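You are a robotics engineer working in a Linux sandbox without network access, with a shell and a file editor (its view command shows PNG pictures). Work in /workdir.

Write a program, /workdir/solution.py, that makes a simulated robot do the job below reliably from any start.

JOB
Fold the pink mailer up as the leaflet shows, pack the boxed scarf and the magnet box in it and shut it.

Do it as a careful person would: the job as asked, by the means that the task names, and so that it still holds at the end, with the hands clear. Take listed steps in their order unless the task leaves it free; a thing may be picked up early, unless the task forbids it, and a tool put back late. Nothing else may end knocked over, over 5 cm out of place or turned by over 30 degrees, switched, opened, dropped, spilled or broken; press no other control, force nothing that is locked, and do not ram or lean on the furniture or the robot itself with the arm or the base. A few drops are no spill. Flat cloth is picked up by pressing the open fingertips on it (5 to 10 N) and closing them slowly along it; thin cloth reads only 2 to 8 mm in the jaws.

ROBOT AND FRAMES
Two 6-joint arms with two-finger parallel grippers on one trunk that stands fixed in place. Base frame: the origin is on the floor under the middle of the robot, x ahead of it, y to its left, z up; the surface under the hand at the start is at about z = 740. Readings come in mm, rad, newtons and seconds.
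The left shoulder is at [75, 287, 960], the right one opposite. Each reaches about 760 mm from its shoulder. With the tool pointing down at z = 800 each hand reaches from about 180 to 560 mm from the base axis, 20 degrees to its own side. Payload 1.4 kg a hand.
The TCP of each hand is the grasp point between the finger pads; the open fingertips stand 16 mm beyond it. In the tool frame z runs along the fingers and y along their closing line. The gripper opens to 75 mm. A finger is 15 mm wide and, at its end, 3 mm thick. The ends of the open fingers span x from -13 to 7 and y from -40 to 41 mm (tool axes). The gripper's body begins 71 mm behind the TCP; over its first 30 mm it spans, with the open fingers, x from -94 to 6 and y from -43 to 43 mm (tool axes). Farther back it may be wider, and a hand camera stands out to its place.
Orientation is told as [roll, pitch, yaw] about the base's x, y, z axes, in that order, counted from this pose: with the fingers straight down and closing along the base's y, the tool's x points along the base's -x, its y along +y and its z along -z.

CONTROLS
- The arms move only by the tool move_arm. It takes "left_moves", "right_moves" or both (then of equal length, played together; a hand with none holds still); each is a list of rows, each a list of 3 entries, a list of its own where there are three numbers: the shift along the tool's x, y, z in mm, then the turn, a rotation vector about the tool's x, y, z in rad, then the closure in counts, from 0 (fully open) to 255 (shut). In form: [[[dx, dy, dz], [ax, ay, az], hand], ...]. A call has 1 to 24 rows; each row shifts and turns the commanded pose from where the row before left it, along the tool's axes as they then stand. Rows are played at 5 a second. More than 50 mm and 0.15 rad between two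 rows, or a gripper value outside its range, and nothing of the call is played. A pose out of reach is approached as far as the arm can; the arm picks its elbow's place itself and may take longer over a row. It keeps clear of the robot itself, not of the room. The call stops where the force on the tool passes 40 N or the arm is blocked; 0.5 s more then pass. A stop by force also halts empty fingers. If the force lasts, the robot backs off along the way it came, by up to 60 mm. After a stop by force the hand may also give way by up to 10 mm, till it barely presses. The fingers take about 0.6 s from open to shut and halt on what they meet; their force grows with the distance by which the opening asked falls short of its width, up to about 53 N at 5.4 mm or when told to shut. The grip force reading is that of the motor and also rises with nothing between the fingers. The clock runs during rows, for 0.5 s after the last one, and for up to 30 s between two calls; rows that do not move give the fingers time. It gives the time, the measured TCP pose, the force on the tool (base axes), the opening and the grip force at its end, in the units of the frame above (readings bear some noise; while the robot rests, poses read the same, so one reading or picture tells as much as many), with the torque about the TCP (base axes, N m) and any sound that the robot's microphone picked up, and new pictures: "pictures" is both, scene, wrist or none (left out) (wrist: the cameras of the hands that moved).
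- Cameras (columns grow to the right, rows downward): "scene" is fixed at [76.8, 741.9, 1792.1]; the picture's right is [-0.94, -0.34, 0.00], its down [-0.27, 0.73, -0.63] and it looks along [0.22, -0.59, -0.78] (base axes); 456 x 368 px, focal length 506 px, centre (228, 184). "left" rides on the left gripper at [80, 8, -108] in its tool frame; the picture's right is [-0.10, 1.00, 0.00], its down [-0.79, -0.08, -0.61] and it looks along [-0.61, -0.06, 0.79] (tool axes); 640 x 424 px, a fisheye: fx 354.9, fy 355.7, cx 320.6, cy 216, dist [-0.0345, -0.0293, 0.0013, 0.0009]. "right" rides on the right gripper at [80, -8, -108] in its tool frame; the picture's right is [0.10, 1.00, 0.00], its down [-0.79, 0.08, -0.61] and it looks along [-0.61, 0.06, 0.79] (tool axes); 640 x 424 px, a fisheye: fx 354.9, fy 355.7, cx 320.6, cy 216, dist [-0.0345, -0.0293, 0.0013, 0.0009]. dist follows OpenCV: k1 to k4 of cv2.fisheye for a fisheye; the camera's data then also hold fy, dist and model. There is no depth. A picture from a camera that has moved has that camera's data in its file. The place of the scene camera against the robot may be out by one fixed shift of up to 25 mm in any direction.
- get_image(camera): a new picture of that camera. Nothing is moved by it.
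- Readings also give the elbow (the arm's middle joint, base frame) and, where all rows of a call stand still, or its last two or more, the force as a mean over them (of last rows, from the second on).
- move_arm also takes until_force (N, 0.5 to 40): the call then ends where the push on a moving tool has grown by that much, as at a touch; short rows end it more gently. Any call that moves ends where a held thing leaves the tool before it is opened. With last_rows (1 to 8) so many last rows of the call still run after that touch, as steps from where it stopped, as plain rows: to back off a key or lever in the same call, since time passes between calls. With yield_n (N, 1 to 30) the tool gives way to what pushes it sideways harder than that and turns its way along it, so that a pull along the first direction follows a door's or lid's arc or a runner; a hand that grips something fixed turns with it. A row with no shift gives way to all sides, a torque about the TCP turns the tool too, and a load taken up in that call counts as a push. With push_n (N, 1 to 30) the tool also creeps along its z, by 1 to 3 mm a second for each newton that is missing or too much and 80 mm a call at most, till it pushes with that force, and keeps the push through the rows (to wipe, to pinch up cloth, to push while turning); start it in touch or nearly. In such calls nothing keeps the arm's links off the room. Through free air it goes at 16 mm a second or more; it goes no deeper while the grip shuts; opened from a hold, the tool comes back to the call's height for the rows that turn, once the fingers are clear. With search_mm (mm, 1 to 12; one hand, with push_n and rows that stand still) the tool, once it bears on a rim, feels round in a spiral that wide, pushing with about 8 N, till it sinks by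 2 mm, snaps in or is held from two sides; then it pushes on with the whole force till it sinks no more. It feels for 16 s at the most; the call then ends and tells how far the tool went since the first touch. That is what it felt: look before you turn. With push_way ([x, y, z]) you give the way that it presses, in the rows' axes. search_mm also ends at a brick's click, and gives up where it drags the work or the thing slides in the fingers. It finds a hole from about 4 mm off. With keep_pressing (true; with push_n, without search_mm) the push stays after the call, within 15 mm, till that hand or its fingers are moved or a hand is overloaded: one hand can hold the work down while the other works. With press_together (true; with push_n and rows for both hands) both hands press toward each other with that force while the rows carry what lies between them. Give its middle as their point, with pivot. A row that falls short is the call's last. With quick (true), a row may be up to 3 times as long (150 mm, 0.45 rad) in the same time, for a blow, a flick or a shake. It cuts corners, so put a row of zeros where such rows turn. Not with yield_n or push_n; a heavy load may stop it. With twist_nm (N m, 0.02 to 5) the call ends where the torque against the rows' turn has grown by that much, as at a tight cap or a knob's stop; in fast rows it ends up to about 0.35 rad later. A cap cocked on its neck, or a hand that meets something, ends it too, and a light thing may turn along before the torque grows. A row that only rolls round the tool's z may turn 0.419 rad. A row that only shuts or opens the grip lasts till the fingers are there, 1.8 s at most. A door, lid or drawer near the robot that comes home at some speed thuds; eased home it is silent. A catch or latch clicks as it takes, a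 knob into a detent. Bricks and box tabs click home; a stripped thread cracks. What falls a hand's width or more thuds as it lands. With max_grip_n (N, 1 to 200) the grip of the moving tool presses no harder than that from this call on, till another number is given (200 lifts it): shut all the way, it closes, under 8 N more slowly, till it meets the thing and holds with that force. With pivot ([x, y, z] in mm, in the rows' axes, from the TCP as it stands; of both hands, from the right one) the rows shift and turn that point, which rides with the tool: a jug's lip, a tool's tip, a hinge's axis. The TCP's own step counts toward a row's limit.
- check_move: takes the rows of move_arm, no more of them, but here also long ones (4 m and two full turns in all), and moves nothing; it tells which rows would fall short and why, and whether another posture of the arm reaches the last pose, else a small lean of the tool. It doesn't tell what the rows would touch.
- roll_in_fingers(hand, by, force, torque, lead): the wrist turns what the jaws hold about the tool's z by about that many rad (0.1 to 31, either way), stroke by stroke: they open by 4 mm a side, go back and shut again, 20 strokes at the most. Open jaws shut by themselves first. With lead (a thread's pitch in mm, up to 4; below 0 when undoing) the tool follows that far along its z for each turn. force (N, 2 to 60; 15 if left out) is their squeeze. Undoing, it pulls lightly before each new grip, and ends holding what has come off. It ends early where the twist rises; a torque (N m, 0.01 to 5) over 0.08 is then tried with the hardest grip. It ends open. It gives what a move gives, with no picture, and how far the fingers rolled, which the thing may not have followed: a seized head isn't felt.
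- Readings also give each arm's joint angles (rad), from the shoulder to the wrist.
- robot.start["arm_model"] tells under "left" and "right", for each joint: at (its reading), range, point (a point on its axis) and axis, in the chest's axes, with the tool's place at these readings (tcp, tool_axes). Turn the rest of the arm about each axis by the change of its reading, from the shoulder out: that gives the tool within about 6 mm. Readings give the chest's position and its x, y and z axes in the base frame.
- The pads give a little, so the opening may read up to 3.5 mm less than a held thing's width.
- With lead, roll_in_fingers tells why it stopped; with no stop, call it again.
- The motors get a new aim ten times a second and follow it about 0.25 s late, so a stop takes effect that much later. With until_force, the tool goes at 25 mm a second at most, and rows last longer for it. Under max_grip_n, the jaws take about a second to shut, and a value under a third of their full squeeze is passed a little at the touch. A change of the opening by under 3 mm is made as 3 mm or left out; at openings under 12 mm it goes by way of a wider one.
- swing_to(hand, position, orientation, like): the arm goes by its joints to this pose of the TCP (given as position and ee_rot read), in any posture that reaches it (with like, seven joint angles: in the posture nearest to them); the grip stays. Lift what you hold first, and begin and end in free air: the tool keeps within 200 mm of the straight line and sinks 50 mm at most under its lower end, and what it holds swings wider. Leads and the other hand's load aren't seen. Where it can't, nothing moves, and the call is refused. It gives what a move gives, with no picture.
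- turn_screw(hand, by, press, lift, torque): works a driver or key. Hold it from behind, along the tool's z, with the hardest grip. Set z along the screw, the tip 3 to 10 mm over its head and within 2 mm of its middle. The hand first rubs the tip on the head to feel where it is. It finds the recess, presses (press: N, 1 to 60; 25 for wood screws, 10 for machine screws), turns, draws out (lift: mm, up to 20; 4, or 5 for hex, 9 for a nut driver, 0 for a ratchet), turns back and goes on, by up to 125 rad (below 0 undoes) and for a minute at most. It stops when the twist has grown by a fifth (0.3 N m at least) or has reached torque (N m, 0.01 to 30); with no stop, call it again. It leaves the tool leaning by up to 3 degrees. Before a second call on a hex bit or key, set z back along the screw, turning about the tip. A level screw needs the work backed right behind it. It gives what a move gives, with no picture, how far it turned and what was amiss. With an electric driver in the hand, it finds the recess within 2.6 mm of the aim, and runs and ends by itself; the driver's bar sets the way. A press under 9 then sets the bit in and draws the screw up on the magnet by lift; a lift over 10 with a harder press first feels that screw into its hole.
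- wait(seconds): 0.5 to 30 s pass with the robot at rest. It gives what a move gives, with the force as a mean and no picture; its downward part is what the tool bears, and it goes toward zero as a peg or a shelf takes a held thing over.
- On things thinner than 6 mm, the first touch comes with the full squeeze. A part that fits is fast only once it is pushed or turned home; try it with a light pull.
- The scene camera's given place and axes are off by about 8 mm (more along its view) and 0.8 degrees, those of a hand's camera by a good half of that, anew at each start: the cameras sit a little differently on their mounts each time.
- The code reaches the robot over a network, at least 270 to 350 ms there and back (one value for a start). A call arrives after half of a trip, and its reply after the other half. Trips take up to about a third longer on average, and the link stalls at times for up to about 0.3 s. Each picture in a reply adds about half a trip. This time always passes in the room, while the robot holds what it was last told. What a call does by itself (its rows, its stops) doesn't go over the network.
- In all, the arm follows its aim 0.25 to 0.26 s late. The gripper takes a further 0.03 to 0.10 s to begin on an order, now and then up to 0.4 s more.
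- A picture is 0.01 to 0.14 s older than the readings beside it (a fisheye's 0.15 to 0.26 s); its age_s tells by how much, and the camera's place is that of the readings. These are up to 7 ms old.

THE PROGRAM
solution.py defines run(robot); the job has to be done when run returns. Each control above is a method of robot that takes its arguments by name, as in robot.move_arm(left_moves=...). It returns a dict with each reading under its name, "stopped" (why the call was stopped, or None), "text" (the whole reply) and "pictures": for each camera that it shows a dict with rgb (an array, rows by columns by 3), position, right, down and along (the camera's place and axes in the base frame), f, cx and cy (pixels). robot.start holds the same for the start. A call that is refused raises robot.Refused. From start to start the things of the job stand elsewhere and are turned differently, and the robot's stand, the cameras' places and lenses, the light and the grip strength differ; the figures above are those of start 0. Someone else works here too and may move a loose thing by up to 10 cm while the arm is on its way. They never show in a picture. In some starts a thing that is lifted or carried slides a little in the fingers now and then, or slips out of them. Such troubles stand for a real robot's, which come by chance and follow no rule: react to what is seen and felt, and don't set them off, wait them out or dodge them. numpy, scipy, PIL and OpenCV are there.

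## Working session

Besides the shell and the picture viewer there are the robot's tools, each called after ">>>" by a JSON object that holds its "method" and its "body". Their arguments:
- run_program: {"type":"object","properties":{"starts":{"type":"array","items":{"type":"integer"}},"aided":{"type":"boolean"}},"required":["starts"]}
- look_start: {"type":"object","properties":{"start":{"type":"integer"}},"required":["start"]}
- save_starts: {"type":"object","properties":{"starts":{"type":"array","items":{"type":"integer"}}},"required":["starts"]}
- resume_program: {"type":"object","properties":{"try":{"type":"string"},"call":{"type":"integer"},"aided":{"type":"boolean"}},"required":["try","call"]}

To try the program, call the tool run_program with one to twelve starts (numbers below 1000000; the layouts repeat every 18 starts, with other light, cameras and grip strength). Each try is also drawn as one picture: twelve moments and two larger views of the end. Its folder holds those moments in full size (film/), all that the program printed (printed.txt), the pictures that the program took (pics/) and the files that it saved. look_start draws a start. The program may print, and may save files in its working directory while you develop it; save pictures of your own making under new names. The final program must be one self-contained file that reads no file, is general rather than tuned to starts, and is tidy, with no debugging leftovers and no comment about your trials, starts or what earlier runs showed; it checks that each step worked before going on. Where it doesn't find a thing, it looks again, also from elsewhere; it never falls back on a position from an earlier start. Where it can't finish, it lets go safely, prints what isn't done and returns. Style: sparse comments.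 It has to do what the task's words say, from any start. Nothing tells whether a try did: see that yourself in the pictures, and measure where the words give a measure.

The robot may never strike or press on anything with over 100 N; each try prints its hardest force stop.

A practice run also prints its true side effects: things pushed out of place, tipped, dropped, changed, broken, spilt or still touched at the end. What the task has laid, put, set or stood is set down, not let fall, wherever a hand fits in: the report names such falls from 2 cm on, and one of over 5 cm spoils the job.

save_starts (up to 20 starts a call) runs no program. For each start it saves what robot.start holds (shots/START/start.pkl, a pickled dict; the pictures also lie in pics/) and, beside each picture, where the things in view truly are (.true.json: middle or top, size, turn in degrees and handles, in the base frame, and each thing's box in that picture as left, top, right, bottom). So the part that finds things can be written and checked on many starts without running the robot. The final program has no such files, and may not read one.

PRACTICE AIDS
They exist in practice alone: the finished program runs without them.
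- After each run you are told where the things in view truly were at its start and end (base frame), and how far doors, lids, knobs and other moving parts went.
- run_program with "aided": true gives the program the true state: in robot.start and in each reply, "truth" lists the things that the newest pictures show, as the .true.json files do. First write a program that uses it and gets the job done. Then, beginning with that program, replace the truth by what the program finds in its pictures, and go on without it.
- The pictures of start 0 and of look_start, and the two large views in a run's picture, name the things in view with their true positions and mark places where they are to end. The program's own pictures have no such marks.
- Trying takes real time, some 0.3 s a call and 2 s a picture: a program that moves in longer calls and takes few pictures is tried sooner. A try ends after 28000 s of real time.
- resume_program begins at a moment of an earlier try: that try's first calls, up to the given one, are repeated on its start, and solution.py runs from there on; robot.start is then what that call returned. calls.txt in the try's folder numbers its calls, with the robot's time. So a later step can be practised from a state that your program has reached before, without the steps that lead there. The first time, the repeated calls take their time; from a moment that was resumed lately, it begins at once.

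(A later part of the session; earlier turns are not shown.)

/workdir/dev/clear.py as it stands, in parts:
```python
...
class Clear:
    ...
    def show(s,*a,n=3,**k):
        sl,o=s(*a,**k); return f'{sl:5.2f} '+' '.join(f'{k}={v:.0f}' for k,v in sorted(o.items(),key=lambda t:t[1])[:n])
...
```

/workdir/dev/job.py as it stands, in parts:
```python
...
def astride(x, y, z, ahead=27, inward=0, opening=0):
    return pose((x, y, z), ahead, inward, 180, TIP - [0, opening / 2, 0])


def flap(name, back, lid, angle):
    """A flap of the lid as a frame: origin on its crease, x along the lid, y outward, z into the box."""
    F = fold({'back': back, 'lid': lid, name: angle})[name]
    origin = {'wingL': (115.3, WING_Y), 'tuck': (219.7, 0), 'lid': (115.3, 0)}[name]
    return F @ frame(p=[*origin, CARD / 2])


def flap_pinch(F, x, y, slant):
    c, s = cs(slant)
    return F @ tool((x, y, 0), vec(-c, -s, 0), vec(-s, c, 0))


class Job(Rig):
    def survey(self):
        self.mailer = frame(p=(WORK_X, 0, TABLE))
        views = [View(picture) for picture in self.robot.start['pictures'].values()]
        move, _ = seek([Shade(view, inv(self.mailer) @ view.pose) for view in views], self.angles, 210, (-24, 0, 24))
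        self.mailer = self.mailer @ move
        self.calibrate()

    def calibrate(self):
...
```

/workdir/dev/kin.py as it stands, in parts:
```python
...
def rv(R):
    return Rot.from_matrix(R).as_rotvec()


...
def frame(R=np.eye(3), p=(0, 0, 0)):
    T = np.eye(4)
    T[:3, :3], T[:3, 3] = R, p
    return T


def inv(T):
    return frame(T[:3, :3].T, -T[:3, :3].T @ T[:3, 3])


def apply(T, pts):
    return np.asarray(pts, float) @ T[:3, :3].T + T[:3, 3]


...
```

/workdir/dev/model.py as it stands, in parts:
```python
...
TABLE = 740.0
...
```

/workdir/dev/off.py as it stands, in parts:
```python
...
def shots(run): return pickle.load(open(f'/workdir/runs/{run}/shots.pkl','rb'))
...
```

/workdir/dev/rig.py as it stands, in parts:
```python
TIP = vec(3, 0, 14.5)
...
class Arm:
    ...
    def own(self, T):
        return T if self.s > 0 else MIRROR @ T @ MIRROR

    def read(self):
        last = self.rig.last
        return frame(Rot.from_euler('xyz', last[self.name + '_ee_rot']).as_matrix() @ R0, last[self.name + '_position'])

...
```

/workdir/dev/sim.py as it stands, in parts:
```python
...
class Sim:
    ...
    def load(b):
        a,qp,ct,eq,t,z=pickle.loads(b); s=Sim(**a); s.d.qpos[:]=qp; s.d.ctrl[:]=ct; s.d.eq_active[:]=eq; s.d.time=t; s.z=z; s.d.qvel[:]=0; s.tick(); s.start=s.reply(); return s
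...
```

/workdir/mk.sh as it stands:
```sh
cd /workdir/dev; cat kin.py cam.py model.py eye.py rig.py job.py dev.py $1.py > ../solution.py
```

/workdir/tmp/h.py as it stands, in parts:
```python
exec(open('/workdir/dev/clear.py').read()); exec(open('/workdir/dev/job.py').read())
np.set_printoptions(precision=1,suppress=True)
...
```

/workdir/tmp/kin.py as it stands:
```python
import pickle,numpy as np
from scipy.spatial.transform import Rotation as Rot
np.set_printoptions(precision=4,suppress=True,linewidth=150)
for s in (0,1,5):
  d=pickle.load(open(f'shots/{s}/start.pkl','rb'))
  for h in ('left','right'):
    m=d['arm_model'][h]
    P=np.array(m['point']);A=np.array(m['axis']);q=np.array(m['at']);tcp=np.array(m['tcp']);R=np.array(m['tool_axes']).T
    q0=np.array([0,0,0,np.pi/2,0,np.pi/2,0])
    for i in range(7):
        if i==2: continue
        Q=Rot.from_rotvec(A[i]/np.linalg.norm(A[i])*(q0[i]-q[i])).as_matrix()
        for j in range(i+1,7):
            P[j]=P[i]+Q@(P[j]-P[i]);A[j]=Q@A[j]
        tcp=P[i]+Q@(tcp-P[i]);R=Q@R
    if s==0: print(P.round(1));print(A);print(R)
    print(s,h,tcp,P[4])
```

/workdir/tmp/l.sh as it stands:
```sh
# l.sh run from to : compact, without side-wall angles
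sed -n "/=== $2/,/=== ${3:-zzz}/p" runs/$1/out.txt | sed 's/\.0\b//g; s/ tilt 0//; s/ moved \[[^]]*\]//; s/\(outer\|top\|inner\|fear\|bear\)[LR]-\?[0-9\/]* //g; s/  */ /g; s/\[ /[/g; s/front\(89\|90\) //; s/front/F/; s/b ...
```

```bash
cd /workdir && cat dev/eye.py
```

```text
NAMES = list(PANELS)
SLOTS = [vec((17.6 * a, 79.3 * b, 1), (38.9 * a, 79.3 * b, 1), (38.9 * a, 83.5 * b, 1), (17.6 * a, 83.5 * b, 1))
         for a in (1, -1) for b in (1, -1)]


def rim_samples(pitch=4.5):
    """Rows of panel, x, y, outward normal, and the panel across a crease (-1 at a cut edge, -2 at a slot)."""
    rows = []
    loops = [(name, vec(*PANELS[name][3]), 1) for name in NAMES] + [('floor', slot, -1) for slot in SLOTS]
    for name, loop, sense in loops:
        ends = np.roll(loop, -1, 0)
        turn = sense * np.sign((loop[:, 0] * ends[:, 1] - loop[:, 1] * ends[:, 0]).sum())
        near = [n for n in NAMES if name == PANELS[n][0] or n == PANELS[name][0]]
        for a, b in zip(loop, ends):
            d = b[:2] - a[:2]
            out, count = unit([d[1], -d[0]]) * turn, max(1, round(np.linalg.norm(d) / pitch))
            for k in range(count):
                p = a[:2] + d * (k + .5) / count
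                across = [NAMES.index(n) for n in near if not a[2] and
                          cv2.pointPolygonTest(np.float32(PANELS[n][3])[:, :2].copy(), tuple(p + out), False) > 0]
                rows.append([NAMES.index(name), *p, *out, across[0] if across else -1 if sense > 0 else -2])
    return np.array(rows)


def half_planes():
    out = np.tile(vec(0, 0, -1), (len(NAMES), 12, 1))
    for k, name in enumerate(NAMES):
        hull = cv2.convexHull(np.float32(PANELS[name][3])[:, :2].copy())[:, 0].astype(float)
        for i, (a, b) in enumerate(zip(hull, np.roll(hull, -1, 0))):
            n = unit([b[1] - a[1], a[0] - b[0]])
            out[k, i] = *n, -n @ a
    return out


def lineage(name):
    return [] if name == 'floor' else [name] + lineage(PANELS[name][0])


RIM, BOUNDS = rim_samples(), half_planes()
OWNER, ACROSS = RIM[:, 0].astype(int), RIM[:, 5].astype(int)
MOVES = np.array([[c in lineage(n) for c in CREASES] for n in NAMES])


def crossings(eye, points, F):
    """For each panel, how far beyond each point (mm) the sight line meets it; nan where it misses."""
    e = np.einsum('kji,kj->ki', F[:, :3, :3], eye - F[:, :3, 3]) - [0, 0, CARD / 2]
    far = np.linalg.norm(points - eye, axis=1)
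    d = ((points - eye) / far[:, None]) @ F[:, :3, :3]
    t = -e[:, None, 2] / (d[..., 2] + 1e-9)
    at = e[:, None, :2] + d[..., :2] * t[..., None]
    inside = (at @ BOUNDS[:, :, :2].transpose(0, 2, 1) + BOUNDS[:, None, :, 2]).max(-1) < 0
    return np.where(inside & (t > 0), t - far, np.nan)


def strip(img, at, normal, steps):
    P = (at[:, None] + normal[:, None] * steps[:, None]).astype('float32')
    return cv2.remap(img, P[..., 0], P[..., 1], cv2.INTER_LINEAR)


class Sight:
    """Fits the camera's place and the crease angles to the mailer's edges in one picture."""

    def __init__(self, view):
        self.view = view
        rgb = cv2.GaussianBlur(view.rgb.astype('float32'), (0, 0), .7)
        dark = (rgb.max(-1) < 80) & (rgb[..., 0] - rgb[..., 1] < 16)
        dark = cv2.morphologyEx(dark.astype('uint8'), cv2.MORPH_OPEN, np.ones((7, 7)))
        dark = cv2.dilate(dark, np.ones((7, 7)))
        dark[:3], dark[-3:], dark[:, :3], dark[:, -3:] = 1, 1, 1, 1
        gain = np.maximum(1, 320 / (rgb[..., 0] + rgb[..., 1] + 30))
        self.layers = np.dstack([(rgb[..., 0] - rgb[..., 1]) * gain, rgb[..., 1], 1 - dark]).astype('float32')

    def outline(self, camera, angles):
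        """The rim samples that should show as edges, their places and what lies behind them."""
        F = np.array(list(fold(dict(zip(CREASES, angles))).values()))
        eye, R = camera[:3, 3], F[OWNER, :3, :3]
        height = np.einsum('ki,ki->k', F[:, :3, 2], eye - F[:, :3, 3]) - CARD / 2
        local = np.c_[RIM[:, 1:3], CARD * (height[OWNER] > 0)]
        P = np.einsum('nij,nj->ni', R, local) + F[OWNER, :3, 3]
        out = np.einsum('nij,nj->ni', R[:, :, :2], RIM[:, 3:5])
        along = np.cross(out, R[:, :, 2])
        ray = P - eye
        far = np.linalg.norm(ray, axis=1)
        side = np.cross(along, ray)
        side *= (np.sign((side * out).sum(1)) / np.linalg.norm(side, axis=1))[:, None]
        keep = (ACROSS < 0) | (height[OWNER] * height[ACROSS] < 0)
        keep &= (abs(height[OWNER]) > .1 * far) & (ray @ camera[:3, 2] > .3 * far)
        i = np.flatnonzero(keep)
        inner = crossings(eye, P[i] - .8 * out[i], F)
        inner[OWNER[i], np.arange(len(i))] = np.nan
        i = i[~(inner < 1).any(0)]
        beyond = crossings(eye, P[i] + 2.5 * side[i], F)
        clear = ~(beyond < -3).any(0)
        bare = np.isnan(beyond).all(0) | (ACROSS[i] == -2)
        faced = (ACROSS[i] == -1) & ((ray[i] * out[i]).sum(1) < -.35 * far[i])
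        i, bare, faced = i[clear], bare[clear], faced[clear]
        return i, local[i], along[i], side[i], bare | faced

    def place(self, camera, angles, i, local):
        F = np.array(list(fold(dict(zip(CREASES, angles))).values()))
        P = np.einsum('nij,nj->ni', F[OWNER[i], :3, :3], local) + F[OWNER[i], :3, 3]
        return F, P, self.view.project(apply(inv(camera), P))

    def match(self, camera, angles, reach):
        i, local, along, side, pink = self.outline(camera, angles)
        _, P, at = self.place(camera, angles, i, local)
        t, s = (self.view.project(apply(inv(camera), P + d)) - at for d in (along, side))
        n = np.c_[-t[:, 1], t[:, 0]] / (np.linalg.norm(t, axis=1)[:, None] + 1e-9)
        n *= np.sign((n * s).sum(1))[:, None]
        steps = np.arange(-reach - 1, reach + 1.01, .5)
        g = strip(self.layers, at, n, steps)
        drop = g[:, :-4] - g[:, 4:]
        edge = np.where(pink[:, None], drop[..., 0] / 14, np.hypot(drop[..., 0], drop[..., 1]) / 9)
        edge *= (g[:, 2:-2, 2] > .9) & (g[:, :-4, 0] > 12)
        k = np.clip((np.sqrt(np.maximum(edge, 0)) * (1 - .4 * (steps[2:-2] / reach) ** 2)).argmax(1), 1, edge.shape[1] - 2)
        lo, mid, hi = (edge[np.arange(len(i)), k + d] for d in (-1, 0, 1))
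        off = steps[2:-2][k] + .5 * np.clip((hi - lo) / (2 * (2 * mid - hi - lo) + 1e-6), -.5, .5)
        shown = g[:, len(steps) // 2, 2] > .9
        return i, local, n, at + n * off[:, None], off, (mid > 1) * np.where(pink, 1, .5), shown * np.where(pink, 1, .5)

    def fit(self, camera, angles, loose, spread, reaches, guess=None):
        """loose: how far the camera may be out (mm); spread: how far each angle may be from its guess (degrees)."""
        first, guess = camera, angles if guess is None else guess
        sigma = np.r_[[loose * .004] * 3, [loose] * 3, spread]
        for reach in reaches:
            i, local, n, found, _, weight, _ = self.match(camera, angles, reach)
            for _ in range(3):
                F, P, at = self.place(camera, angles, i, local)
                r = ((at - found) * n).sum(1)
                grad = np.stack([((self.view.project(apply(inv(camera), P + d)) - at) * n).sum(1)
                                 for d in np.eye(3) * .1], 1) * 10
                axes = np.array([F[k + 1, :3, :3] @ [*PANELS[c][2], 0] for k, c in enumerate(CREASES)])
                hinges = np.array([apply(F[k + 1], [*PANELS[c][1], CARD / 2]) for k, c in enumerate(CREASES)])
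                bend = np.cross(P, grad) @ axes.T - grad @ np.cross(axes, hinges).T
                J = np.c_[-np.cross(P - camera[:3, 3], grad), -grad, np.radians(bend) * MOVES[OWNER[i]]]
                w = weight / (1 + (r / (reach / 5)) ** 2) / (reach / 2) ** 2
                error = np.r_[rv(camera[:3, :3] @ first[:3, :3].T), camera[:3, 3] - first[:3, 3], angles - guess]
                H = J.T @ (J * w[:, None]) + np.diag(sigma ** -2)
                x = np.linalg.solve(H, -J.T @ (r * w) - error / sigma ** 2)
                camera, angles = frame(rm(x[:3]) @ camera[:3, :3], camera[:3, 3] + x[3:6]), angles + x[6:]
        i, _, _, _, off, weight, shown = self.match(camera, angles, 3)
        hits = weight * (abs(off) < 1.3)
        return dict(camera=camera, angles=angles, doubt=np.sqrt(np.diag(np.linalg.inv(H)))[6:],
                    hits=np.bincount(OWNER[i], hits, len(NAMES)), shown=np.bincount(OWNER[i], shown, len(NAMES)))

    def score(self, camera, angles, near=2.5):
        *_, off, weight, shown = self.match(camera, angles, 5)
        return 1.6 * weight @ (1 - (off / near) ** 2 / 2).clip(0) - .6 * shown.sum()

    def read(self, camera, guess, loose, spread):
        """Fit the mailer, trying each uncertain crease over its whole range."""
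        fit = self.fit(camera, guess, loose, spread.clip(0, 8), (30, 20, 12, 8, 5))
        camera, angles = fit['camera'], fit['angles']
        for k in np.flatnonzero(spread > 5):
            trials = np.tile(angles, (1 + round(spread[k] * 1.6), 1))
            trials[1:, k] = guess[k] + spread[k] * np.linspace(-2.4, 2.4, len(trials) - 1)
            angles = max(trials, key=lambda a: self.score(camera, a) - ((a[k] - guess[k]) / spread[k]) ** 2)
        fit = self.fit(camera, angles, loose, spread, (8, 5, 3, 3), guess)
        return {**fit, 'score': self.score(fit['camera'], fit['angles'], 1.5)}


def nominal_lens(s):
    along = unit([-.6088, -.0596 * s, .7911])
    right = unit([-.0975 * s, .9952, 0])
    right = unit(right - along * (right @ along))
    return frame(np.c_[right, np.cross(along, right), along], [80, 7.8 * s + 1, -107.5])


def finger_outline(opening):
    corners = vec((9.1, 21.6, -58), (9.1, 21.4, -52), (9.1, 6, -15.2), (9.1, 1.44, 10.75), (9.1, -.9, 10.75),
                  (-2.9, -.9, 10.75), (-32.8, .15, -25))
    rows = []
    for s in (1, -1):
        V = (corners + [0, opening / 2, 0]) * [1, s, 1]
        for a, b, n in zip(V, V[1:], (3, 14, 10, 1, 4, 14) if opening > 30 else (3, 14, 10, 1)):
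            rows += [np.r_[a + (b - a) * (k + 1) / (n + 1), unit(b - a) * s] for k in range(n)]
    return np.array(rows)


def find_lens(s, shots):
    """The camera's place on the gripper, from the fingers' outline in (picture, opening) pairs."""
    base = nominal_lens(s)

    def lens(x):
        return frame(rm(x[:3] * .002) @ base[:3, :3], base[:3, 3] + x[3:])

    def shown(view, rows, x):
        at = view.project(apply(inv(lens(x)), rows[:, :3]))
        t = view.project(apply(inv(lens(x)), rows[:, :3] + rows[:, 3:])) - at
        n = np.c_[-t[:, 1], t[:, 0]] / np.linalg.norm(t, axis=1)[:, None]
        return at + n * .55, n

    def misfit(x, matches):
        return np.concatenate([((shown(view, rows, x)[0] - found) * n).sum(1) * good
                               for view, rows, found, n, good in matches] + [x * .25])

    x = np.zeros(6)
    for reach in (26, 14, 8, 5, 3):
        matches, steps = [], np.arange(-reach, reach + .01, .25)
        for view, opening in shots:
            rows = finger_outline(opening)
            at, n = shown(view, rows, x)
            g = strip(cv2.GaussianBlur(view.rgb.astype('float32'), (0, 0), .7), at, n, steps)
            rise = g[:, 6:] - g[:, :-6]
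            edge = np.linalg.norm(rise, axis=-1) * (rise.sum(-1) > 0)
            matches.append((view, rows, at + n * steps[3:-3][edge.argmax(1)][:, None], n, edge.max(1) > 20))
        x = least_squares(misfit, x, loss='soft_l1', f_scale=reach / 8, args=(matches,)).x
    return lens(x)


def gripper_mask(view, lens, opening):
    """1 where the hand's own fingers and body fill its camera's picture."""
    finger = vec((9.5, -1, 13), (9.5, 2, 13), (-4, -1, 13), (-4, 2, 13), (9.5, -1, -20), (9.5, 7, -20), (-38, -1, -20),
                 (-38, 7, -20), (9.5, -1, -58), (9.5, 22, -52), (-97, -1, -50), (-97, 22, -50))
    body = vec(*[(x, y, z) for x in (-95, 8) for y in (-47, 47) for z in (-62, -85)])
    mask = np.zeros(view.rgb.shape[:2], 'uint8')
    for V in [body] + [(half + [0, opening / 2, 0]) * [1, s, 1] for s in (1, -1) for half in (finger[:8], finger[4:])]:
        at = view.project(apply(inv(lens), (V[:, None] + V).reshape(-1, 3) / 2))
        cv2.fillConvexPoly(mask, cv2.convexHull(at.round().astype('int32')), 1)
    return cv2.dilate(mask, np.ones((5, 5)))


def is_pink(rgb):
    r, g, b = np.moveaxis(np.asarray(rgb, 'float32'), -1, 0)
    return (r - g > np.minimum(.12 * g + 3, 11 + (255 - r) / 2)) & (r > 70) & (b > .86 * g) & (r > b)


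def spot(view, camera, hidden, size, around, reach):
    """The place of a box's top face within reach of a point at its height, and how well its four edges show."""
    layers = np.dstack([cv2.GaussianBlur(view.rgb.astype('float32'), (0, 0), .8), 1 - hidden]).astype('float32')
    to_camera, pitch = inv(camera), 2.0

    def sample(P):
        at = view.project(apply(to_camera, P)).astype('float32')
        return cv2.remap(layers, at[..., 0], at[..., 1], cv2.INTER_LINEAR)

    def step(inside, outside):
        rise = ((inside - outside)[..., :3] / (inside[..., :3] + 30)).max(-1)
        known = np.minimum(inside[..., 3], outside[..., 3]) > .9
        return np.float32(known * (np.clip(rise / .08, 0, 1) - is_pink(inside[..., :3]) - .5))

    half = [round(s / 2 / pitch) for s in size[:2]]
    n = int(reach / pitch) + half[0]
    grid, best = np.mgrid[-n:n + 1, -n:n + 1, :1][..., 0].transpose(1, 2, 0) * pitch, (-9,)
    for yaw in range(0, 180, 6):
        P = grid @ rz(yaw).T + around
        plan, sides = sample(P), []
        for axis in (0, 1):
            window = (2 * half[1] - 2, 1) if axis == 0 else (1, 2 * half[0] - 2)
            for s in (1, -1):
                edge = step(np.roll(plan, 2 * s, axis), np.roll(plan, -2 * s, axis))
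                sides.append(np.roll(cv2.blur(edge, window), -s * half[axis], axis))
        score = cv2.blur(np.mean(sides, 0) + np.min(sides, 0), (3, 3)) - 9 * (np.linalg.norm(grid, axis=-1) > reach)
        k = np.unravel_index(score.argmax(), score.shape)
        best = max(best, (score[k], yaw, *P[k]))
    t = np.linspace(-.9, .9, 14)
    rim = np.array([np.r_[a * size[0] / 2, b * size[1] / 2, 0, normal] for s in (1, -1) for u in t
                    for a, b, normal in ((s, u, (s, 0, 0)), (u, s, (0, s, 0)))])

    def place(x):
        return frame(rz(x[0]), x[1:])

    def profile(x, steps):
        return sample(apply(place(x), rim[:, None, :3] + rim[:, None, 3:] * steps[:, None]))

    def misfit(x, found, weight):
        d = (found - camera[:3, 3]) @ place(x)[:3, :3]
        eye = apply(inv(place(x)), camera[:3, 3])
        off = ((eye - d * eye[2] / d[:, 2:] - rim[:, :3]) * rim[:, 3:]).sum(1)
        return np.r_[off * weight, (x[3] - around[2]) / 4]

    x = vec(*best[1:])
    for width in (7, 4, 3):
        steps = np.arange(-width - 1, width + 1.1, .5)
        g = profile(x, steps)
        rise = ((g[:, :-4] - g[:, 4:])[..., :3] / (g[:, :-4, :3] + 30)).max(-1)
        rise *= np.minimum(g[:, :-4, 3], g[:, 4:, 3]) > .9
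        found = apply(place(x), rim[:, :3] + rim[:, 3:] * steps[2:-2][rise.argmax(1), None])
        x = least_squares(misfit, x, loss='cauchy', f_scale=width / 4, args=(found, rise.max(1) > .03)).x
    sides = step(*profile(x, vec(-2.5, 2.5)).transpose(1, 0, 2)).reshape(2, -1, 2).mean(1)
    return place(x), sides.mean() + sides.min()


def silhouette(angles):
    """Points round each panel of the mailer at these crease angles."""
    F = fold(angles)
    loops = [np.array(PANELS[n][3])[:, :2] for n in NAMES]
    loops = [np.c_[np.stack([a, (a + np.roll(a, -1, 0)) / 2], 1).reshape(-1, 2), np.full(2 * len(a), CARD / 2)] for a in loops]
    return np.vstack([apply(F[n], a) for n, a in zip(NAMES, loops)]), np.cumsum([len(a) for a in loops])[:-1]


class Shade:
    """Compares the mailer's silhouette with the pink in a picture, taken from this place in the mailer's frame."""

    def __init__(self, view, camera, hidden=0):
        self.view, self.camera, self.shrink = view, camera, 2 if view.dist is None else 4
        pink, dark = is_pink(view.rgb), view.rgb.max(-1) < 75
        vote = np.float32((1 - hidden) * np.where(pink, 1, np.where(dark, 0, -1)))
        self.vote = cv2.resize(vote, None, fx=1 / self.shrink, fy=1 / self.shrink, interpolation=cv2.INTER_AREA)
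        self.total = float(self.vote.clip(0).sum()) + 200

    def share(self, move, shape):
        at = (self.view.project(apply(inv(self.camera) @ move, shape[0])) + .5) / self.shrink - .5
        mask = np.zeros(self.vote.shape, 'uint8')
        for loop in np.split((at.clip(-999, 999) * 8).astype('int32'), shape[1]):
            cv2.fillPoly(mask, [loop], 1, shift=3)
        return float(self.vote[mask > 0].sum()) / self.total


def seek(shades, angles, reach, turns):
    """The move of the mailer on the table that suits these pictures best, and the share of their pink it explains."""
    shape = silhouette(angles)

    def move(x):
        return frame(rz(x[2]), [x[0], x[1], 0])

    def score(x):
        return np.mean([shade.share(move(x), shape) for shade in shades])

    def climb(x):
        for size in (12, 12, 12, 6, 6, 6, 3, 3, 3, 1.5, 1.5):
            x = max(x + size * np.r_[np.zeros((1, 3)), np.diag([1, 1, .4]), -np.diag([1, 1, .4])], key=score)
        return x

    shifts = np.linspace(-reach, reach, 1 + 2 * round(reach / 30))
    coarse = sorted((vec(x, y, turn) for x in shifts for y in shifts for turn in turns), key=score)
    x = max(map(climb, coarse[-4:]), key=score)
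    return move(x), score(x)


def perceive(view, hidden, camera, guess, loose, spread):
    """The best reading of a picture: from the expected place or, if that suits badly, from the silhouette's."""
    sight = Sight(view)
    fit = sight.read(camera, guess, loose, spread)
    if loose > 10 or fit['hits'].sum() < .7 * fit['shown'].sum():
        move, _ = seek([Shade(view, camera, hidden)], dict(zip(CREASES, guess)), 60, (-24, -12, 0, 12, 24))
        other = sight.read(inv(move) @ camera, guess, 8, spread)
        if other['score'] > fit['score'] + 4 + np.linalg.norm(move[:2, 3]) / loose:
            return other
    return fit
```

```bash
cd /workdir && cat > tmp/c3.py <<'E'
exec(open('/workdir/dev/clear.py').read())
src=open('/workdir/dev/job.py').read(); exec(src[:src.index('class Job')])
BOX=dict(front=90,back=89,**{k+s:90 for k in('fear','bear','outer','top','inner') for s in 'LR'})
for X in (408,440,470):
    C=Clear((X,0),margin=40)
    print('X',X)
    for lid,wing,slant in ((0,0,50),(0,45,50),(5,92,55),(20,92,48),(30,92,42),(35,92,38),(40,92,33),(45,92,28),(40,92,38)):
        A={**BOX,'lid':lid,'wingL':wing,'wingR':wing,'tuck':50}
        T=flap_pinch(flap('wingL',89,lid,wing),66,38,slant)
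        s=C.show(A,T,o=2.7,skip=(('f0','wing'),('f1','wing')),other=(T,2.7),n=5)
        print(lid,wing,slant,s,np.degrees(C.q).round(), apply(T,TIP).round())
E
python tmp/c3.py
```

```text
X 408
0 0 50  0.68 f2:wingL=32 [ 11.  33.  91.  44.  41. -74.] [ 56. 115. 129.]
0 45 50  0.80 f2:tuck=27 f2:wingL=32 [ 21.  10. 129.  -6.  72. -15.] [ 29. 104. 129.]
5 92 55  0.74 w2:right_w2=-0 f1:tuck=2 f2:tuck=7 f2:wingL=32 w3:right_w2=44 [ 45.  13. 132. -15. 129.  29.] [ 13.  76. 126.]
20 92 48  0.57 f1:tuck=-4 f2:tuck=1 w2:right_w2=7 f2:wingL=32 w3:right_w2=51 [ 49.  16. 142. -35. 135.  26.] [ -2.  76. 113.]
30 92 42  0.50 f1:tuck=-6 f2:tuck=-3 w2:right_w2=13 f2:wingL=32 w3:right_w2=56 [ 51.  21. 146. -47. 139.  24.] [-10.  76. 102.]
35 92 38  0.48 f1:tuck=-7 f2:tuck=-6 w2:right_w2=15 f2:wingL=32 motor:slab=37 [ 52.  23. 148. -52. 140.  24.] [-13.  76.  96.]
40 92 33  0.47 f1:tuck=-9 f2:tuck=-8 w2:right_w2=16 f1:lid=21 motor:slab=31 [ 52.  24. 148. -54. 140.  24.] [-16.  76.  90.]
45 92 28  0.46 f1:tuck=-10 f2:tuck=-9 w2:right_w2=17 f0:lid=17 f1:lid=17 [ 53.  26. 149. -56. 140.  24.] [-18.  76.  84.]
40 92 38  0.35 f1:tuck=-7 f2:tuck=-6 motor:slab=15 w1:slab=25 fore:slab=25 [ 54.  30. 150. -68. 143.  19.] [-16.  76.  90.]
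X 440
0 0 50  0.67 f2:wingL=32 [ 10.  40.  80.  50.  41. -75.] [ 56. 115. 129.]
0 45 50  0.93 f2:tuck=27 f2:wingL=32 [ 20.  16. 121.  -4.  71. -17.] [ 29. 104. 129.]
5 92 55  0.83 f1:tuck=2 w2:right_w2=6 f2:tuck=7 f2:wingL=32 w3:right_w2=47 [ 41.  18. 127. -15. 126.  26.] [ 13.  76. 126.]
20 92 48  0.66 f1:tuck=-4 f2:tuck=1 w2:right_w2=15 f2:wingL=32 w3:right_w2=55 [ 45.  20. 137. -36. 132.  23.] [ -2.  76. 113.]
30 92 42  0.58 f1:tuck=-6 f2:tuck=-3 w2:right_w2=21 f2:wingL=32 w3:right_w2=60 [ 47.  24. 142. -48. 135.  21.] [-10.  76. 102.]
35 92 38  0.56 f1:tuck=-7 f2:tuck=-6 w2:right_w2=23 f2:wingL=32 w3:right_w2=62 [ 47.  26. 143. -52. 135.  20.] [-13.  76.  96.]
40 92 33  0.55 f1:tuck=-9 f2:tuck=-8 f1:lid=21 w2:right_w2=24 f2:wingL=32 [ 48.  27. 143. -54. 136.  21.] [-16.  76.  90.]
45 92 28  0.54 f1:tuck=-10 f2:tuck=-9 f0:lid=17 f1:lid=17 f0:fearL=22 [ 48.  29. 144. -56. 136.  21.] [-18.  76.  84.]
40 92 38  0.36 f1:tuck=-7 f2:tuck=-6 f2:wingL=32 cam:table=32 w1:slab=34 [ 49.  32. 145. -68. 138.  16.] [-16.  76.  90.]
X 470
0 0 50  0.46 f2:wingL=32 [  9.  47.  67.  56.  41. -76.] [ 56. 115. 129.]
0 45 50  1.07 f2:tuck=27 f2:wingL=32 [ 18.  21. 114.  -1.  69. -18.] [ 29. 104. 129.]
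5 92 55  0.93 f1:tuck=2 f2:tuck=7 w2:right_w2=12 f2:wingL=32 w3:right_w2=50 [ 38.  22. 122. -15. 123.  23.] [ 13.  76. 126.]
20 92 48  0.75 f1:tuck=-4 f2:tuck=1 w2:right_w2=20 f2:wingL=32 w3:right_w2=57 [ 41.  24. 132. -36. 129.  21.] [ -2.  76. 113.]
30 92 42  0.67 f1:tuck=-6 f2:tuck=-3 w2:right_w2=27 f2:wingL=32 w3:right_w2=62 [ 43.  27. 137. -48. 131.  19.] [-10.  76. 102.]
35 92 38  0.63 f1:tuck=-7 f2:tuck=-6 w2:right_w2=29 f2:wingL=32 w3:right_w2=64 [ 43.  29. 138. -52. 132.  18.] [-13.  76.  96.]
40 92 33  0.60 f1:tuck=-9 f2:tuck=-8 f1:lid=21 w2:right_w2=30 f2:wingL=32 [ 44.  30. 138. -54. 132.  18.] [-16.  76.  90.]
45 92 28  0.57 f1:tuck=-10 f2:tuck=-9 f0:lid=17 f1:lid=17 f0:fearL=22 [ 44.  31. 139. -55. 132.  19.] [-18.  76.  84.]
40 92 38  0.38 f1:tuck=-7 f2:tuck=-6 f2:wingL=32 cam:table=32 w2:right_w2=39 [ 45.  34. 140. -66. 135.  14.] [-16.  76.  90.]
```

```bash
cd /workdir && cat > dev/x11.py <<'E'

def run(robot):
    j = Job(robot)
    for X in (408, 465):
        j.mailer = frame(p=(X, 0, TABLE + 0))
        for lid, sl, sr in ((5, 55, 55), (5, 62, 48), (18, 50, 50), (18, 57, 43), (35, 38, 38)):
            ws = [60] + list(range(80, 118, 3)); rows = {}
            for arm, slant in zip(j.arms, (sl, sr)):
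                A = arm.aim; rows[arm.name + '_moves'] = m = []
                for w in ws:
                    B = j.mailer @ arm.own(flap_pinch(flap('wingL', 89, lid, w), 66, 38, slant)); d = inv(A) @ B; A = B
                    m.append([d[:3, 3].tolist(), rv(d[:3, :3]).tolist(), 246])
            try: t = robot.check_move(**rows)['text']
            except robot.Refused as e: t = 'REFUSED ' + str(e)
            print(X, lid, sl, sr, t[:330].replace('\n', ' | '))
E
sh mk.sh x11; cp dev/job.py tmp/job_039.py; cp dev/rig.py tmp/rig_039.py
```

```text
(no output)
```

>>> {"method": "run_program", "body": {"starts": [0]}}

```text
start 0: the program ran to its end; ended at 4 s after 10 calls; force stops 0; side effects: none; picture: runs/040_start0/film.png
truly, at the start (base frame, mm): pink mailer middle [331.0, -80.0, 741.0], turned -90.0 degrees; boxed scarf middle [385.0, 270.0, 749.0], turned -118.0 degrees; pink mailer inside top [335.0, -80.0, 743.0], turned -90.0 degrees; magnet box middle [381.0, -399.0, 748.0], turned -89.0 degrees; pink mailer right front ear middle [248.0, -189.0, 741.0], turned to -0.0 degrees (shut 90.0, open 0.0); pink mailer left front ear middle [248.0, 29.0, 741.0], turned to -0.0 degrees (shut 90.0, open 0.0); pink mailer right outer wall middle [331.0, -199.0, 741.0], turned to -0.0 degrees (shut 90.0, open 0.0); pink mailer right wall top middle [331.0, -233.0, 741.0], turned to 0.0 degrees (shut 90.0, open 0.0); pink mailer left wall top middle [331.0, 73.0, 741.0], turned to 0.0 degrees (shut 90.0, open 0.0); pink mailer left outer wall middle [331.0, 39.0, 741.0], turned to -0.0 degrees (shut 90.0, open 0.0); pink mailer left inner wall middle [331.0, 106.0, 741.0], turned to 0.0 degrees (shut 90.0, open 0.0); pink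 mailer front wall middle [247.0, -80.0, 741.0], turned to 0.0 degrees (shut 90.0, open 0.0); pink mailer right inner wall middle [331.0, -266.0, 741.0], turned to 0.0 degrees (shut 90.0, open 0.0); pink mailer right back ear middle [414.0, -189.0, 741.0], turned to 0.0 degrees (shut 90.0, open 0.0); pink mailer back wall middle [416.0, -80.0, 741.0], turned to -0.0 degrees (shut 90.0, open 0.0); pink mailer left back ear middle [414.0, 29.0, 741.0], turned to 0.0 degrees (shut 90.0, open 0.0)
truly, at the end (base frame, mm): pink mailer middle [331.0, -80.0, 741.0], turned -90.0 degrees; boxed scarf middle [385.0, 270.0, 749.0], turned -118.0 degrees; pink mailer inside top [335.0, -80.0, 743.0], turned -90.0 degrees; magnet box middle [381.0, -399.0, 748.0], turned -89.0 degrees; pink mailer right front ear middle [248.0, -189.0, 741.0], turned to -0.0 degrees (shut 90.0, open 0.0); pink mailer left front ear middle [248.0, 29.0, 741.0], turned to -0.0 degrees (shut 90.0, open 0.0); pink mailer right outer wall middle [331.0, -199.0, 741.0], turned to -0.0 degrees (shut 90.0, open 0.0); pink mailer right wall top middle [331.0, -233.0, 741.0], turned to 0.0 degrees (shut 90.0, open 0.0); pink mailer left wall top middle [331.0, 73.0, 741.0], turned to 0.0 degrees (shut 90.0, open 0.0); pink mailer left outer wall middle [331.0, 39.0, 741.0], turned to -0.0 degrees (shut 90.0, open 0.0); pink mailer left inner wall middle [331.0, 106.0, 741.0], turned to 0.0 degrees (shut 90.0, open 0.0); pink mailer right inner wall middle [331.0, -266.0, 741.0], turned to 0.0 degrees (shut 90.0, open 0.0); pink mailer front wall middle [247.0, -80.0, 741.0], turned to 0.0 degrees (shut 90.0, open 0.0); pink mailer right back ear middle [414.0, -189.0, 741.0], turned to 0.0 degrees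 (shut 90.0, open 0.0); pink mailer back wall middle [416.0, -80.0, 741.0], turned to -0.0 degrees (shut 90.0, open 0.0); pink mailer left back ear middle [414.0, 29.0, 741.0], turned to 0.0 degrees (shut 90.0, open 0.0)
truly, parts that move: pink mailer right front ear turns from 90 (shut) to 0 (open) degrees: -0 at the start, -0 to -0 on the way, -0 at the end; pink mailer left front ear turns from 90 (shut) to 0 (open) degrees: -0 at the start, -0 to -0 on the way, -0 at the end; pink mailer right outer wall turns from 90 (shut) to 0 (open) degrees: -0 at the start, -0 to -0 on the way, -0 at the end; pink mailer right wall top turns from 90 (shut) to 0 (open) degrees: 0 at the start, 0 to 0 on the way, 0 at the end; pink mailer left wall top turns from 90 (shut) to 0 (open) degrees: 0 at the start, 0 to 0 on the way, 0 at the end; pink mailer left outer wall turns from 90 (shut) to 0 (open) degrees: -0 at the start, -0 to -0 on the way, -0 at the end; pink mailer left inner wall turns from 90 (shut) to 0 (open) degrees: 0 at the start, 0 to 0 on the way, 0 at the end; pink mailer front wall turns from 90 (shut) to 0 (open) degrees: 0 at the start, 0 to 0 on the way, 0 at the end
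408 5 55 55 every row is in reach
408 5 62 48 left hand would fall short: row 9, 10 (row 9: the arm would meet the other arm; short by 5.0 mm and 0.087 rad; another posture of the arm reaches the last pose) | right hand would fall short: row 10 (row 10: the arm would meet the other arm; short by 3.0 mm and 0.052 rad; no clear posture reaches the last pose from here; it does w
408 18 50 50 left hand would fall short: row 8, 9 (row 8: the arm would meet the other arm; short by 5.0 mm and 0.087 rad; another posture of the arm reaches the last pose) | right hand would fall short: row 8, 9 (row 8: the arm would meet the other arm; short by 2.0 mm and 0.052 rad; no clear posture reaches the last pose from here; it does w
408 18 57 43 every row is in reach
408 35 38 38 every row is in reach
465 5 55 55 left hand would fall short: row 8, 9 (row 8: the arm would meet the other arm; short by 3.0 mm and 0.07 rad; another posture of the arm reaches the last pose) | right hand would fall short: row 8, 9 (row 8: the arm would meet the other arm; short by 3.0 mm and 0.052 rad; no clear posture reaches the last pose from here; it does wi
465 5 62 48 every row is in reach
465 18 50 50 every row is in reach
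465 18 57 43 left hand would fall short: row 10, 11 (row 10: the arm would meet the other arm; short by 4.0 mm and 0.087 rad; another posture of the arm reaches the last pose) | right hand would fall short: row 10, 11 (row 10: the arm would meet the other arm; short by 2.0 mm and 0.052 rad; no clear posture reaches the last pose from here; it 
465 35 38 38 every row is in reach
```

```bash
cd /workdir && for s in 0 1 3 10 13; do echo "## $s"; W=150 sh tmp/l.sh 039_start$s s_centre s_wings; done
```

```text
## 0
=== s_centre call 471 t 939 B89 wL-15 lid-18
 473 l look 210/242 WRONG tip [91.7 139.5 150. ] B89 wL-15 lid-18 M [406,-3] 0 e[408. -4.] -1
 474 r look 110/150 WRONG tip [73.3 145.9 155.7] B89 wL-15 lid-18 M [406,-3] 0 e[408. -3.] -0
 477 l clamped tip [62.3 103. 124.8] o 2.4 g 27.7 F [0.9,1.3,-1.5] B89 wL-5 lid-7 M [405,-3] 0
 479 l ws 50 tip [26.3 93.5 119.3] o 2.4 g 27.3 F [3.1,0,1.6] B89 wL51 lid-7 wR46 M [396,-3] -2 tilt 8
 481 l ws 85 tip [19.6 76.8 120.6] o 2.4 g 27.4 F [-3.4,4.4,0.2] B89 wL85 lid6 wR82 M [408,-5] -1 tilt 1
 483 l ws 45 tip [32.9 96.1 123.4] o 2.4 g 27.7 F [-5.7,1.9,0.6] B89 wL48 lid4 wR44 M [411,-3] -2 tilt 2
 486 l look 198/222 WRONG tip [-9.5 123.1 158.4] B89 wL44 lid3 wR42 M [411,-3] -2 e[413. -4.] -2
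 487 r look 192/244 WRONG tip [-9.4 127.4 153.6] B89 wL44 lid3 wR42 M [411,-3] -2 e[412. -5.] -2
=== s_ws call 488 t 969 B89 wL44 lid3 wR42
## 1
=== s_centre call 425 t 837 B89 lid-18
 427 l look 98/132 WRONG tip [69.9 150.2 158. ] B89 lid-18 M [413,2] 2 e[415. -3.] 0
 428 r look 100/140 WRONG tip [78.3 145.3 157.2] B89 lid-18 M [413,2] 2 e[416. -2.] 1
 431 l clamped tip [57.4 108. 127. ] o 2.4 g 28.3 F [7,1.2,0.9] B89 wL2 lid-7 M [411,3] 3
 433 l ws 50 tip [19.7 99. 122.1] o 2.4 g 29.1 F [3.7,0,0.3] B89 wL49 wR50 lid6 M [412,2] 4
 435 l ws 85 tip [14.6 80.2 123.9] o 2.4 g 28.7 F [-3.2,3.9,-0.1] B89 wL82 wR86 lid5 M [419,-1] 5 tilt 2
 437 l ws 45 tip [26.5 101.2 126.4] o 2.4 g 28.9 F [-4.8,1,1.1] B89 wL46 wR47 lid4 M [419,2] 4 tilt 2
 440 l look 135/158 WRONG tip [-8.1 125. 161.3] B89 wL42 wR44 lid2 M [418,2] 4 e[416. -2.] 2
 441 r look 186/235 tip [-12.9 125.5 158.2] B89 wL42 wR44 lid2 M [418,2] 4 e[419. -3.] 3
=== s_ws call 442 t 868 B89 wL42 wR44 lid2
## 3
=== s_centre call 456 t 894 B89 lid-13
 458 l look 99/162 WRONG tip [71.8 139. 158.7] B89 lid-13 M [405,0] 1 e[409. 5.] 0
 459 r look 106/134 WRONG tip [73.7 147.6 158.3] B89 lid-13 M [405,0] 1 e[407. 6.] 1
 462 l clamped tip [59. 107. 127.7] o 2.4 g 24.7 F [6.7,0.4,0] B89 wR-3 wL2 lid-6 M [403,0] 1
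 464 l ws 50 tip [21.4 95. 122.4] o 2.4 g 25.4 F [3.5,-0.6,1.1] B89 wR46 wL49 lid15 M [397,0] 0 tilt 7
 466 l ws 85 tip [15.1 75.4 121.3] o 2.4 g 24.4 F [-3.1,3.3,0] B89 wR80 wL84 lid8 M [407,0] 0
 468 l ws 45 tip [28. 98. 126.] o 2.4 g 25.5 F [-5.9,0.8,-0.1] B89 wR42 wL46 lid6 M [407,1] -1
 471 l look 188/248 WRONG tip [-11.8 130.2 158.5] B89 wR41 wL43 lid2 M [406,1] -1 e[411. 4.] -1
 472 r look 163/202 WRONG tip [-6.1 130.7 147.4] B89 wR41 wL43 lid2 M [406,1] -1 e[409. 5.] -2
=== s_ws call 473 t 924 B89 wR41 wL43 lid2
## 10
=== s_centre call 449 t 868 B89 lid-15
 451 l look 128/166 WRONG tip [73.8 145.9 157.7] B89 lid-15 M [394,-6] 0 e[410. -3.] 0
 452 r look 114/178 WRONG tip [72.6 144.7 154.9] B89 lid-15 M [394,-6] 0 e[409. -3.] 0
 455 l clamped tip [58.1 107.9 124.4] o 2.4 g 26.4 F [6.2,0,-0.5] B89 lid-7 M [391,-7] 0
 457 l ws 50 tip [22.5 93.5 123.9] o 2.4 g 26.8 F [2.2,-1.1,2.5] B89 wR47 wL49 lid-7 M [382,-5] -1 tilt 9
 459 l ws 85 tip [17.6 75.4 123.3] o 2.4 g 26.7 F [-4,3.3,0.2] B89 wR79 wL85 lid6 M [395,-1] -3
 461 l ws 45 tip [28.1 97.1 127.4] o 2.4 g 26.4 F [-4.7,-1.1,-0.1] B89 wR44 wL46 lid5 M [396,-5] -1 tilt 1
 464 l look 208/245 WRONG tip [-11.9 133. 150.5] B89 wR40 wL44 lid2 M [396,-5] -1 e[412. -5.] -1
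 465 r look 194/260 WRONG tip [-7.2 128.7 155.1] B89 wR40 wL44 lid2 M [396,-5] -1 e[412. -4.] -1
=== s_ws call 466 t 897 B89 wR40 wL44 lid2
## 13
=== s_centre call 430 t 842 B89 wR-25 lid-19
 432 l look 116/176 WRONG tip [81.9 140.1 159.9] B89 wR-25 lid-19 M [421,-5] -1 e[418. 6.] 0
 433 r look 110/131 WRONG tip [96.9 147.1 150.1] B89 wR-25 lid-19 M [421,-5] -1 e[419. 6.] 1
 436 l clamped tip [60.3 104.1 124.9] o 2.4 g 29 F [8.6,1.3,-0.6] B89 wL4 wR-6 lid-8 M [422,-4] -2 tilt 1
 438 l ws 50 tip [26.5 90.9 123.9] o 2.4 g 28.9 F [3.6,-0.5,-0.1] B89 wL49 wR48 lid7 M [423,-6] -1
 440 l ws 85 tip [21.5 70.1 124.7] o 2.4 g 29 F [-2.4,3.1,2.8] B89 wL85 wR83 lid6 M [429,-6] -2 tilt 1
 442 l ws 45 tip [32.4 93.7 127.9] o 2.4 g 28.8 F [-4.2,2.5,1] B89 wL46 wR47 lid5 M [430,-6] 0 tilt 2
 445 l look 135/184 WRONG tip [-10. 125.3 150. ] B89 wL43 wR42 lid3 M [430,-6] 0 e[424. 3.] 1
 446 r look 170/190 WRONG tip [-14.1 127.3 153.7] B89 wL43 wR42 lid3 M [430,-6] 0 e[425. 3.] 1
=== s_ws call 447 t 872 B89 wL43 wR42 lid3
```

```bash
cd /workdir && cat dev/off.py; python - <<'E'
import pickle
for s in (0,3,10):
    Z=pickle.load(open(f'runs/039_start{s}/shots.pkl','rb'))
    for z in Z:
        if z.get('note','').startswith(('wings','clamped')):
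            t=z['things']; print(s,z['n'],z['note'],t['pink mailer'],{k:z['truth'][k] for k in('lid','back','wingL','wingR')}, t.get('pink mailer inside',{}).get('top'), t['magnet box']['centre'])
E
```

```text
# offline: load the program's parts without the replica
for _f in ('kin','cam','model','eye','rig','job','dev'): exec(compile(open(f'/workdir/dev/{_f}.py').read(),_f,'exec'))
def shots(run): return pickle.load(open(f'/workdir/runs/{run}/shots.pkl','rb'))
def grid(ims,cols,out='/workdir/tmp/a.png'):
    ims=list(ims)
    while len(ims)%cols and len(ims)>cols: ims.append(ims[0]*0)
    cv2.imwrite(out,np.vstack([np.hstack(ims[i:i+cols]) for i in range(0,len(ims),cols)]))
def label(im,t): im=np.ascontiguousarray(im); cv2.putText(im,str(t),(4,16),0,.55,(0,255,255),2); return im
0 477 clamped {'name': 'pink mailer', 'centre': [405.0, -3.0, 742.0], 'size': [176.0, 108.0, 3.0], 'yaw': -90.0, 'tilt': 0, 'foot_top_z': [740.0, 744.0]} {'lid': -6.8, 'back': 89.4, 'wingL': -5.2, 'wingR': 1.2} [408.0, -3.0, 744.0] [402.0, -4.0, 769.0]
0 479 wings 50 {'name': 'pink mailer', 'centre': [396.0, -3.0, 749.0], 'size': [176.0, 108.0, 3.0], 'yaw': -92.0, 'tilt': 8, 'foot_top_z': [740.0, 758.0]} {'lid': -6.8, 'back': 89.4, 'wingL': 50.9, 'wingR': 45.9} [401.0, -3.0, 750.0] [398.0, -4.0, 777.0]
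0 481 wings 85 {'name': 'pink mailer', 'centre': [408.0, -5.0, 742.0], 'size': [176.0, 108.0, 3.0], 'yaw': -91.0, 'tilt': 1, 'foot_top_z': [740.0, 744.0]} {'lid': 5.9, 'back': 89.4, 'wingL': 84.9, 'wingR': 82.2} [412.0, -5.0, 744.0] [405.0, -6.0, 770.0]
0 483 wings 45 {'name': 'pink mailer', 'centre': [411.0, -3.0, 743.0], 'size': [176.0, 108.0, 3.0], 'yaw': -92.0, 'tilt': 2, 'foot_top_z': [740.0, 746.0]} {'lid': 4.2, 'back': 89.4, 'wingL': 47.5, 'wingR': 44.1} [415.0, -3.0, 745.0] [408.0, -4.0, 770.0]
3 462 clamped {'name': 'pink mailer', 'centre': [403.0, 0.0, 742.0], 'size': [176.0, 108.0, 3.0], 'yaw': -89.0, 'tilt': 0, 'foot_top_z': [740.0, 744.0]} {'lid': -5.7, 'back': 89.3, 'wingL': 2.2, 'wingR': -3.1} [407.0, 0.0, 743.0] [404.0, -3.0, 769.0]
3 464 wings 50 {'name': 'pink mailer', 'centre': [397.0, 0.0, 748.0], 'size': [176.0, 108.0, 3.0], 'yaw': -90.0, 'tilt': 7, 'foot_top_z': [740.0, 756.0]} {'lid': 14.9, 'back': 89.3, 'wingL': 49.1, 'wingR': 45.7} [401.0, 0.0, 749.0] [401.0, -3.0, 775.0]
3 466 wings 85 {'name': 'pink mailer', 'centre': [407.0, 0.0, 742.0], 'size': [176.0, 108.0, 3.0], 'yaw': -90.0, 'tilt': 0, 'foot_top_z': [740.0, 744.0]} {'lid': 7.6, 'back': 89.3, 'wingL': 83.6, 'wingR': 80.3} [411.0, 0.0, 743.0] [407.0, -2.0, 769.0]
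3 468 wings 45 {'name': 'pink mailer', 'centre': [407.0, 1.0, 742.0], 'size': [176.0, 108.0, 3.0], 'yaw': -91.0, 'tilt': 0, 'foot_top_z': [740.0, 745.0]} {'lid': 6.2, 'back': 89.3, 'wingL': 46.5, 'wingR': 42.4} [411.0, 1.0, 744.0] [406.0, -1.0, 770.0]
10 455 clamped {'name': 'pink mailer', 'centre': [391.0, -7.0, 742.0], 'size': [176.0, 108.0, 3.0], 'yaw': -90.0, 'tilt': 0, 'foot_top_z': [740.0, 744.0]} {'lid': -6.7, 'back': 89.4, 'wingL': 1.5, 'wingR': 1.4} [395.0, -7.0, 743.0] [388.0, -8.0, 769.0]
10 457 wings 50 {'name': 'pink mailer', 'centre': [382.0, -5.0, 750.0], 'size': [176.0, 108.0, 3.0], 'yaw': -91.0, 'tilt': 9, 'foot_top_z': [740.0, 760.0]} {'lid': -6.7, 'back': 89.4, 'wingL': 49.1, 'wingR': 46.8} [387.0, -6.0, 751.0] [384.0, -6.0, 777.0]
10 459 wings 85 {'name': 'pink mailer', 'centre': [395.0, -1.0, 742.0], 'size': [176.0, 108.0, 3.0], 'yaw': -93.0, 'tilt': 0, 'foot_top_z': [740.0, 744.0]} {'lid': 6.5, 'back': 89.4, 'wingL': 85.4, 'wingR': 79.2} [399.0, -1.0, 743.0] [391.0, -2.0, 769.0]
10 461 wings 45 {'name': 'pink mailer', 'centre': [396.0, -5.0, 743.0], 'size': [176.0, 108.0, 3.0], 'yaw': -91.0, 'tilt': 1, 'foot_top_z': [740.0, 745.0]} {'lid': 4.7, 'back': 89.4, 'wingL': 45.5, 'wingR': 43.9} [400.0, -5.0, 744.0] [391.0, -6.0, 770.0]
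```

```bash
cd /workdir && cat > tmp/c4.py <<'E'
exec(open('/workdir/dev/clear.py').read())
src=open('/workdir/dev/job.py').read(); exec(src[:src.index('class Job')])
BOX=dict(front=90,back=89,**{k+s:90 for k in('fear','bear','outer','top','inner') for s in 'LR'})
for X in (390,420):
    C=Clear((X,0),margin=40)
    H=astride(-30,85,46,35)
    print('X',X,'holder',C.show({**BOX,'lid':-15,'tuck':100},H,o=9.7,h='right',skip=(('f','outer'),('f','inner'),('f','top'),('f','fear'))))
    for slant in (35,50,65):
      for lid,t in ((-25,0),(-17,0),(-15,30),(-15,60),(-15,90),(-15,110)):
        A={**BOX,'lid':lid,'tuck':t}
        T=flap_pinch(flap('tuck',89,lid,t),27,45,slant)
        s=C.show(A,T,o=2.7,skip=(('f0','tuck'),('f1','tuck'),('f2','tuck')),other=(H,9.7),n=3)
        print(slant,lid,t,s,np.degrees(C.q).round())
E
python tmp/c4.py
```

```text
X 390 holder  0.78 f0:front=4 f1:front=5 f2:front=24
35 -25 0 -0.71  [ 20.  71.  14. 106.  49. -66.]
35 -17 0 -0.32  [ 22.  67.  14. 101.  51. -63.]
35 -15 30  0.86  [ 27.  24.  89.  39.  65. -60.]
35 -15 60  0.85 rail:right_w2=18 f2:right_w2=18 rail:right_w3=67 [ 35.   8. 127.  -8.  82. -66.]
35 -15 90  0.37 f2:right_w2=17 f2:right_w3=59 [ 41.  21. 149. -67.  95. -80.]
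35 -15 110 -0.35 w1:slab=12 fore:slab=12 w3:slab=28 [  42.   48.  147. -108.   97.  -93.]
50 -25 0 -0.37  [ 16.  72.  14. 100.  36. -65.]
50 -17 0  0.02  [ 17.  57.  37.  83.  38. -63.]
50 -15 30  0.82  [ 22.  21.  99.  26.  49. -62.]
50 -15 60  0.75  [ 27.   8. 132. -18.  61. -68.]
50 -15 90  0.27  [ 31.  23. 151. -73.  70. -81.]
50 -15 110 -0.37 w1:slab=27 fore:slab=27 [  32.   47.  149. -109.   72.  -92.]
65 -25 0  0.04  [ 13.  61.  39.  77.  22. -59.]
65 -17 0  0.39  [ 13.  46.  65.  57.  24. -57.]
65 -15 30  0.54  [ 16.  22. 107.  11.  33. -60.]
65 -15 60  0.68  [ 20.  14. 133. -30.  41. -68.]
65 -15 90  0.21  [ 22.  27. 148. -76.  47. -82.]
65 -15 110 -0.29  [  22.   46.  146. -105.   47.  -92.]
X 420 holder  0.88 f0:front=4 f1:front=5 f2:front=24
35 -25 0 -0.99  [ 19.  72.  14. 106.  49. -67.]
35 -17 0 -0.59  [ 20.  68.  14. 100.  51. -65.]
35 -15 30  0.74  [ 26.  30.  79.  42.  64. -62.]
35 -15 60  0.89 f2:right_w2=17 rail:right_w2=21 rail:right_w3=55 [ 32.  13. 120.  -7.  79. -67.]
35 -15 90  0.42 f2:right_w2=21 f2:right_w3=58 [ 37.  24. 143. -64.  91. -80.]
35 -15 110 -0.26 fore:slab=39 w1:slab=39 [  38.   48.  142. -103.   93.  -92.]
50 -25 0 -0.66  [ 15.  73.  14. 101.  36. -66.]
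50 -17 0 -0.26  [ 16.  70.  14.  94.  38. -64.]
50 -15 30  0.81  [ 20.  27.  90.  30.  48. -63.]
50 -15 60  0.84  [ 25.  14. 125. -16.  59. -70.]
50 -15 90  0.33  [ 28.  26. 144. -69.  68. -82.]
50 -15 110 -0.26  [  29.   47.  143. -103.   69.  -92.]
65 -25 0 -0.26  [ 12.  75.  14.  91.  22. -61.]
65 -17 0  0.12  [ 13.  56.  46.  68.  24. -59.]
65 -15 30  0.52  [ 15.  27.  98.  15.  32. -61.]
65 -15 60  0.65  [ 18.  19. 126. -26.  40. -70.]
65 -15 90  0.29  [ 20.  30. 141. -71.  45. -82.]
65 -15 110 -0.19  [ 20.  47. 140. -99.  45. -92.]
```

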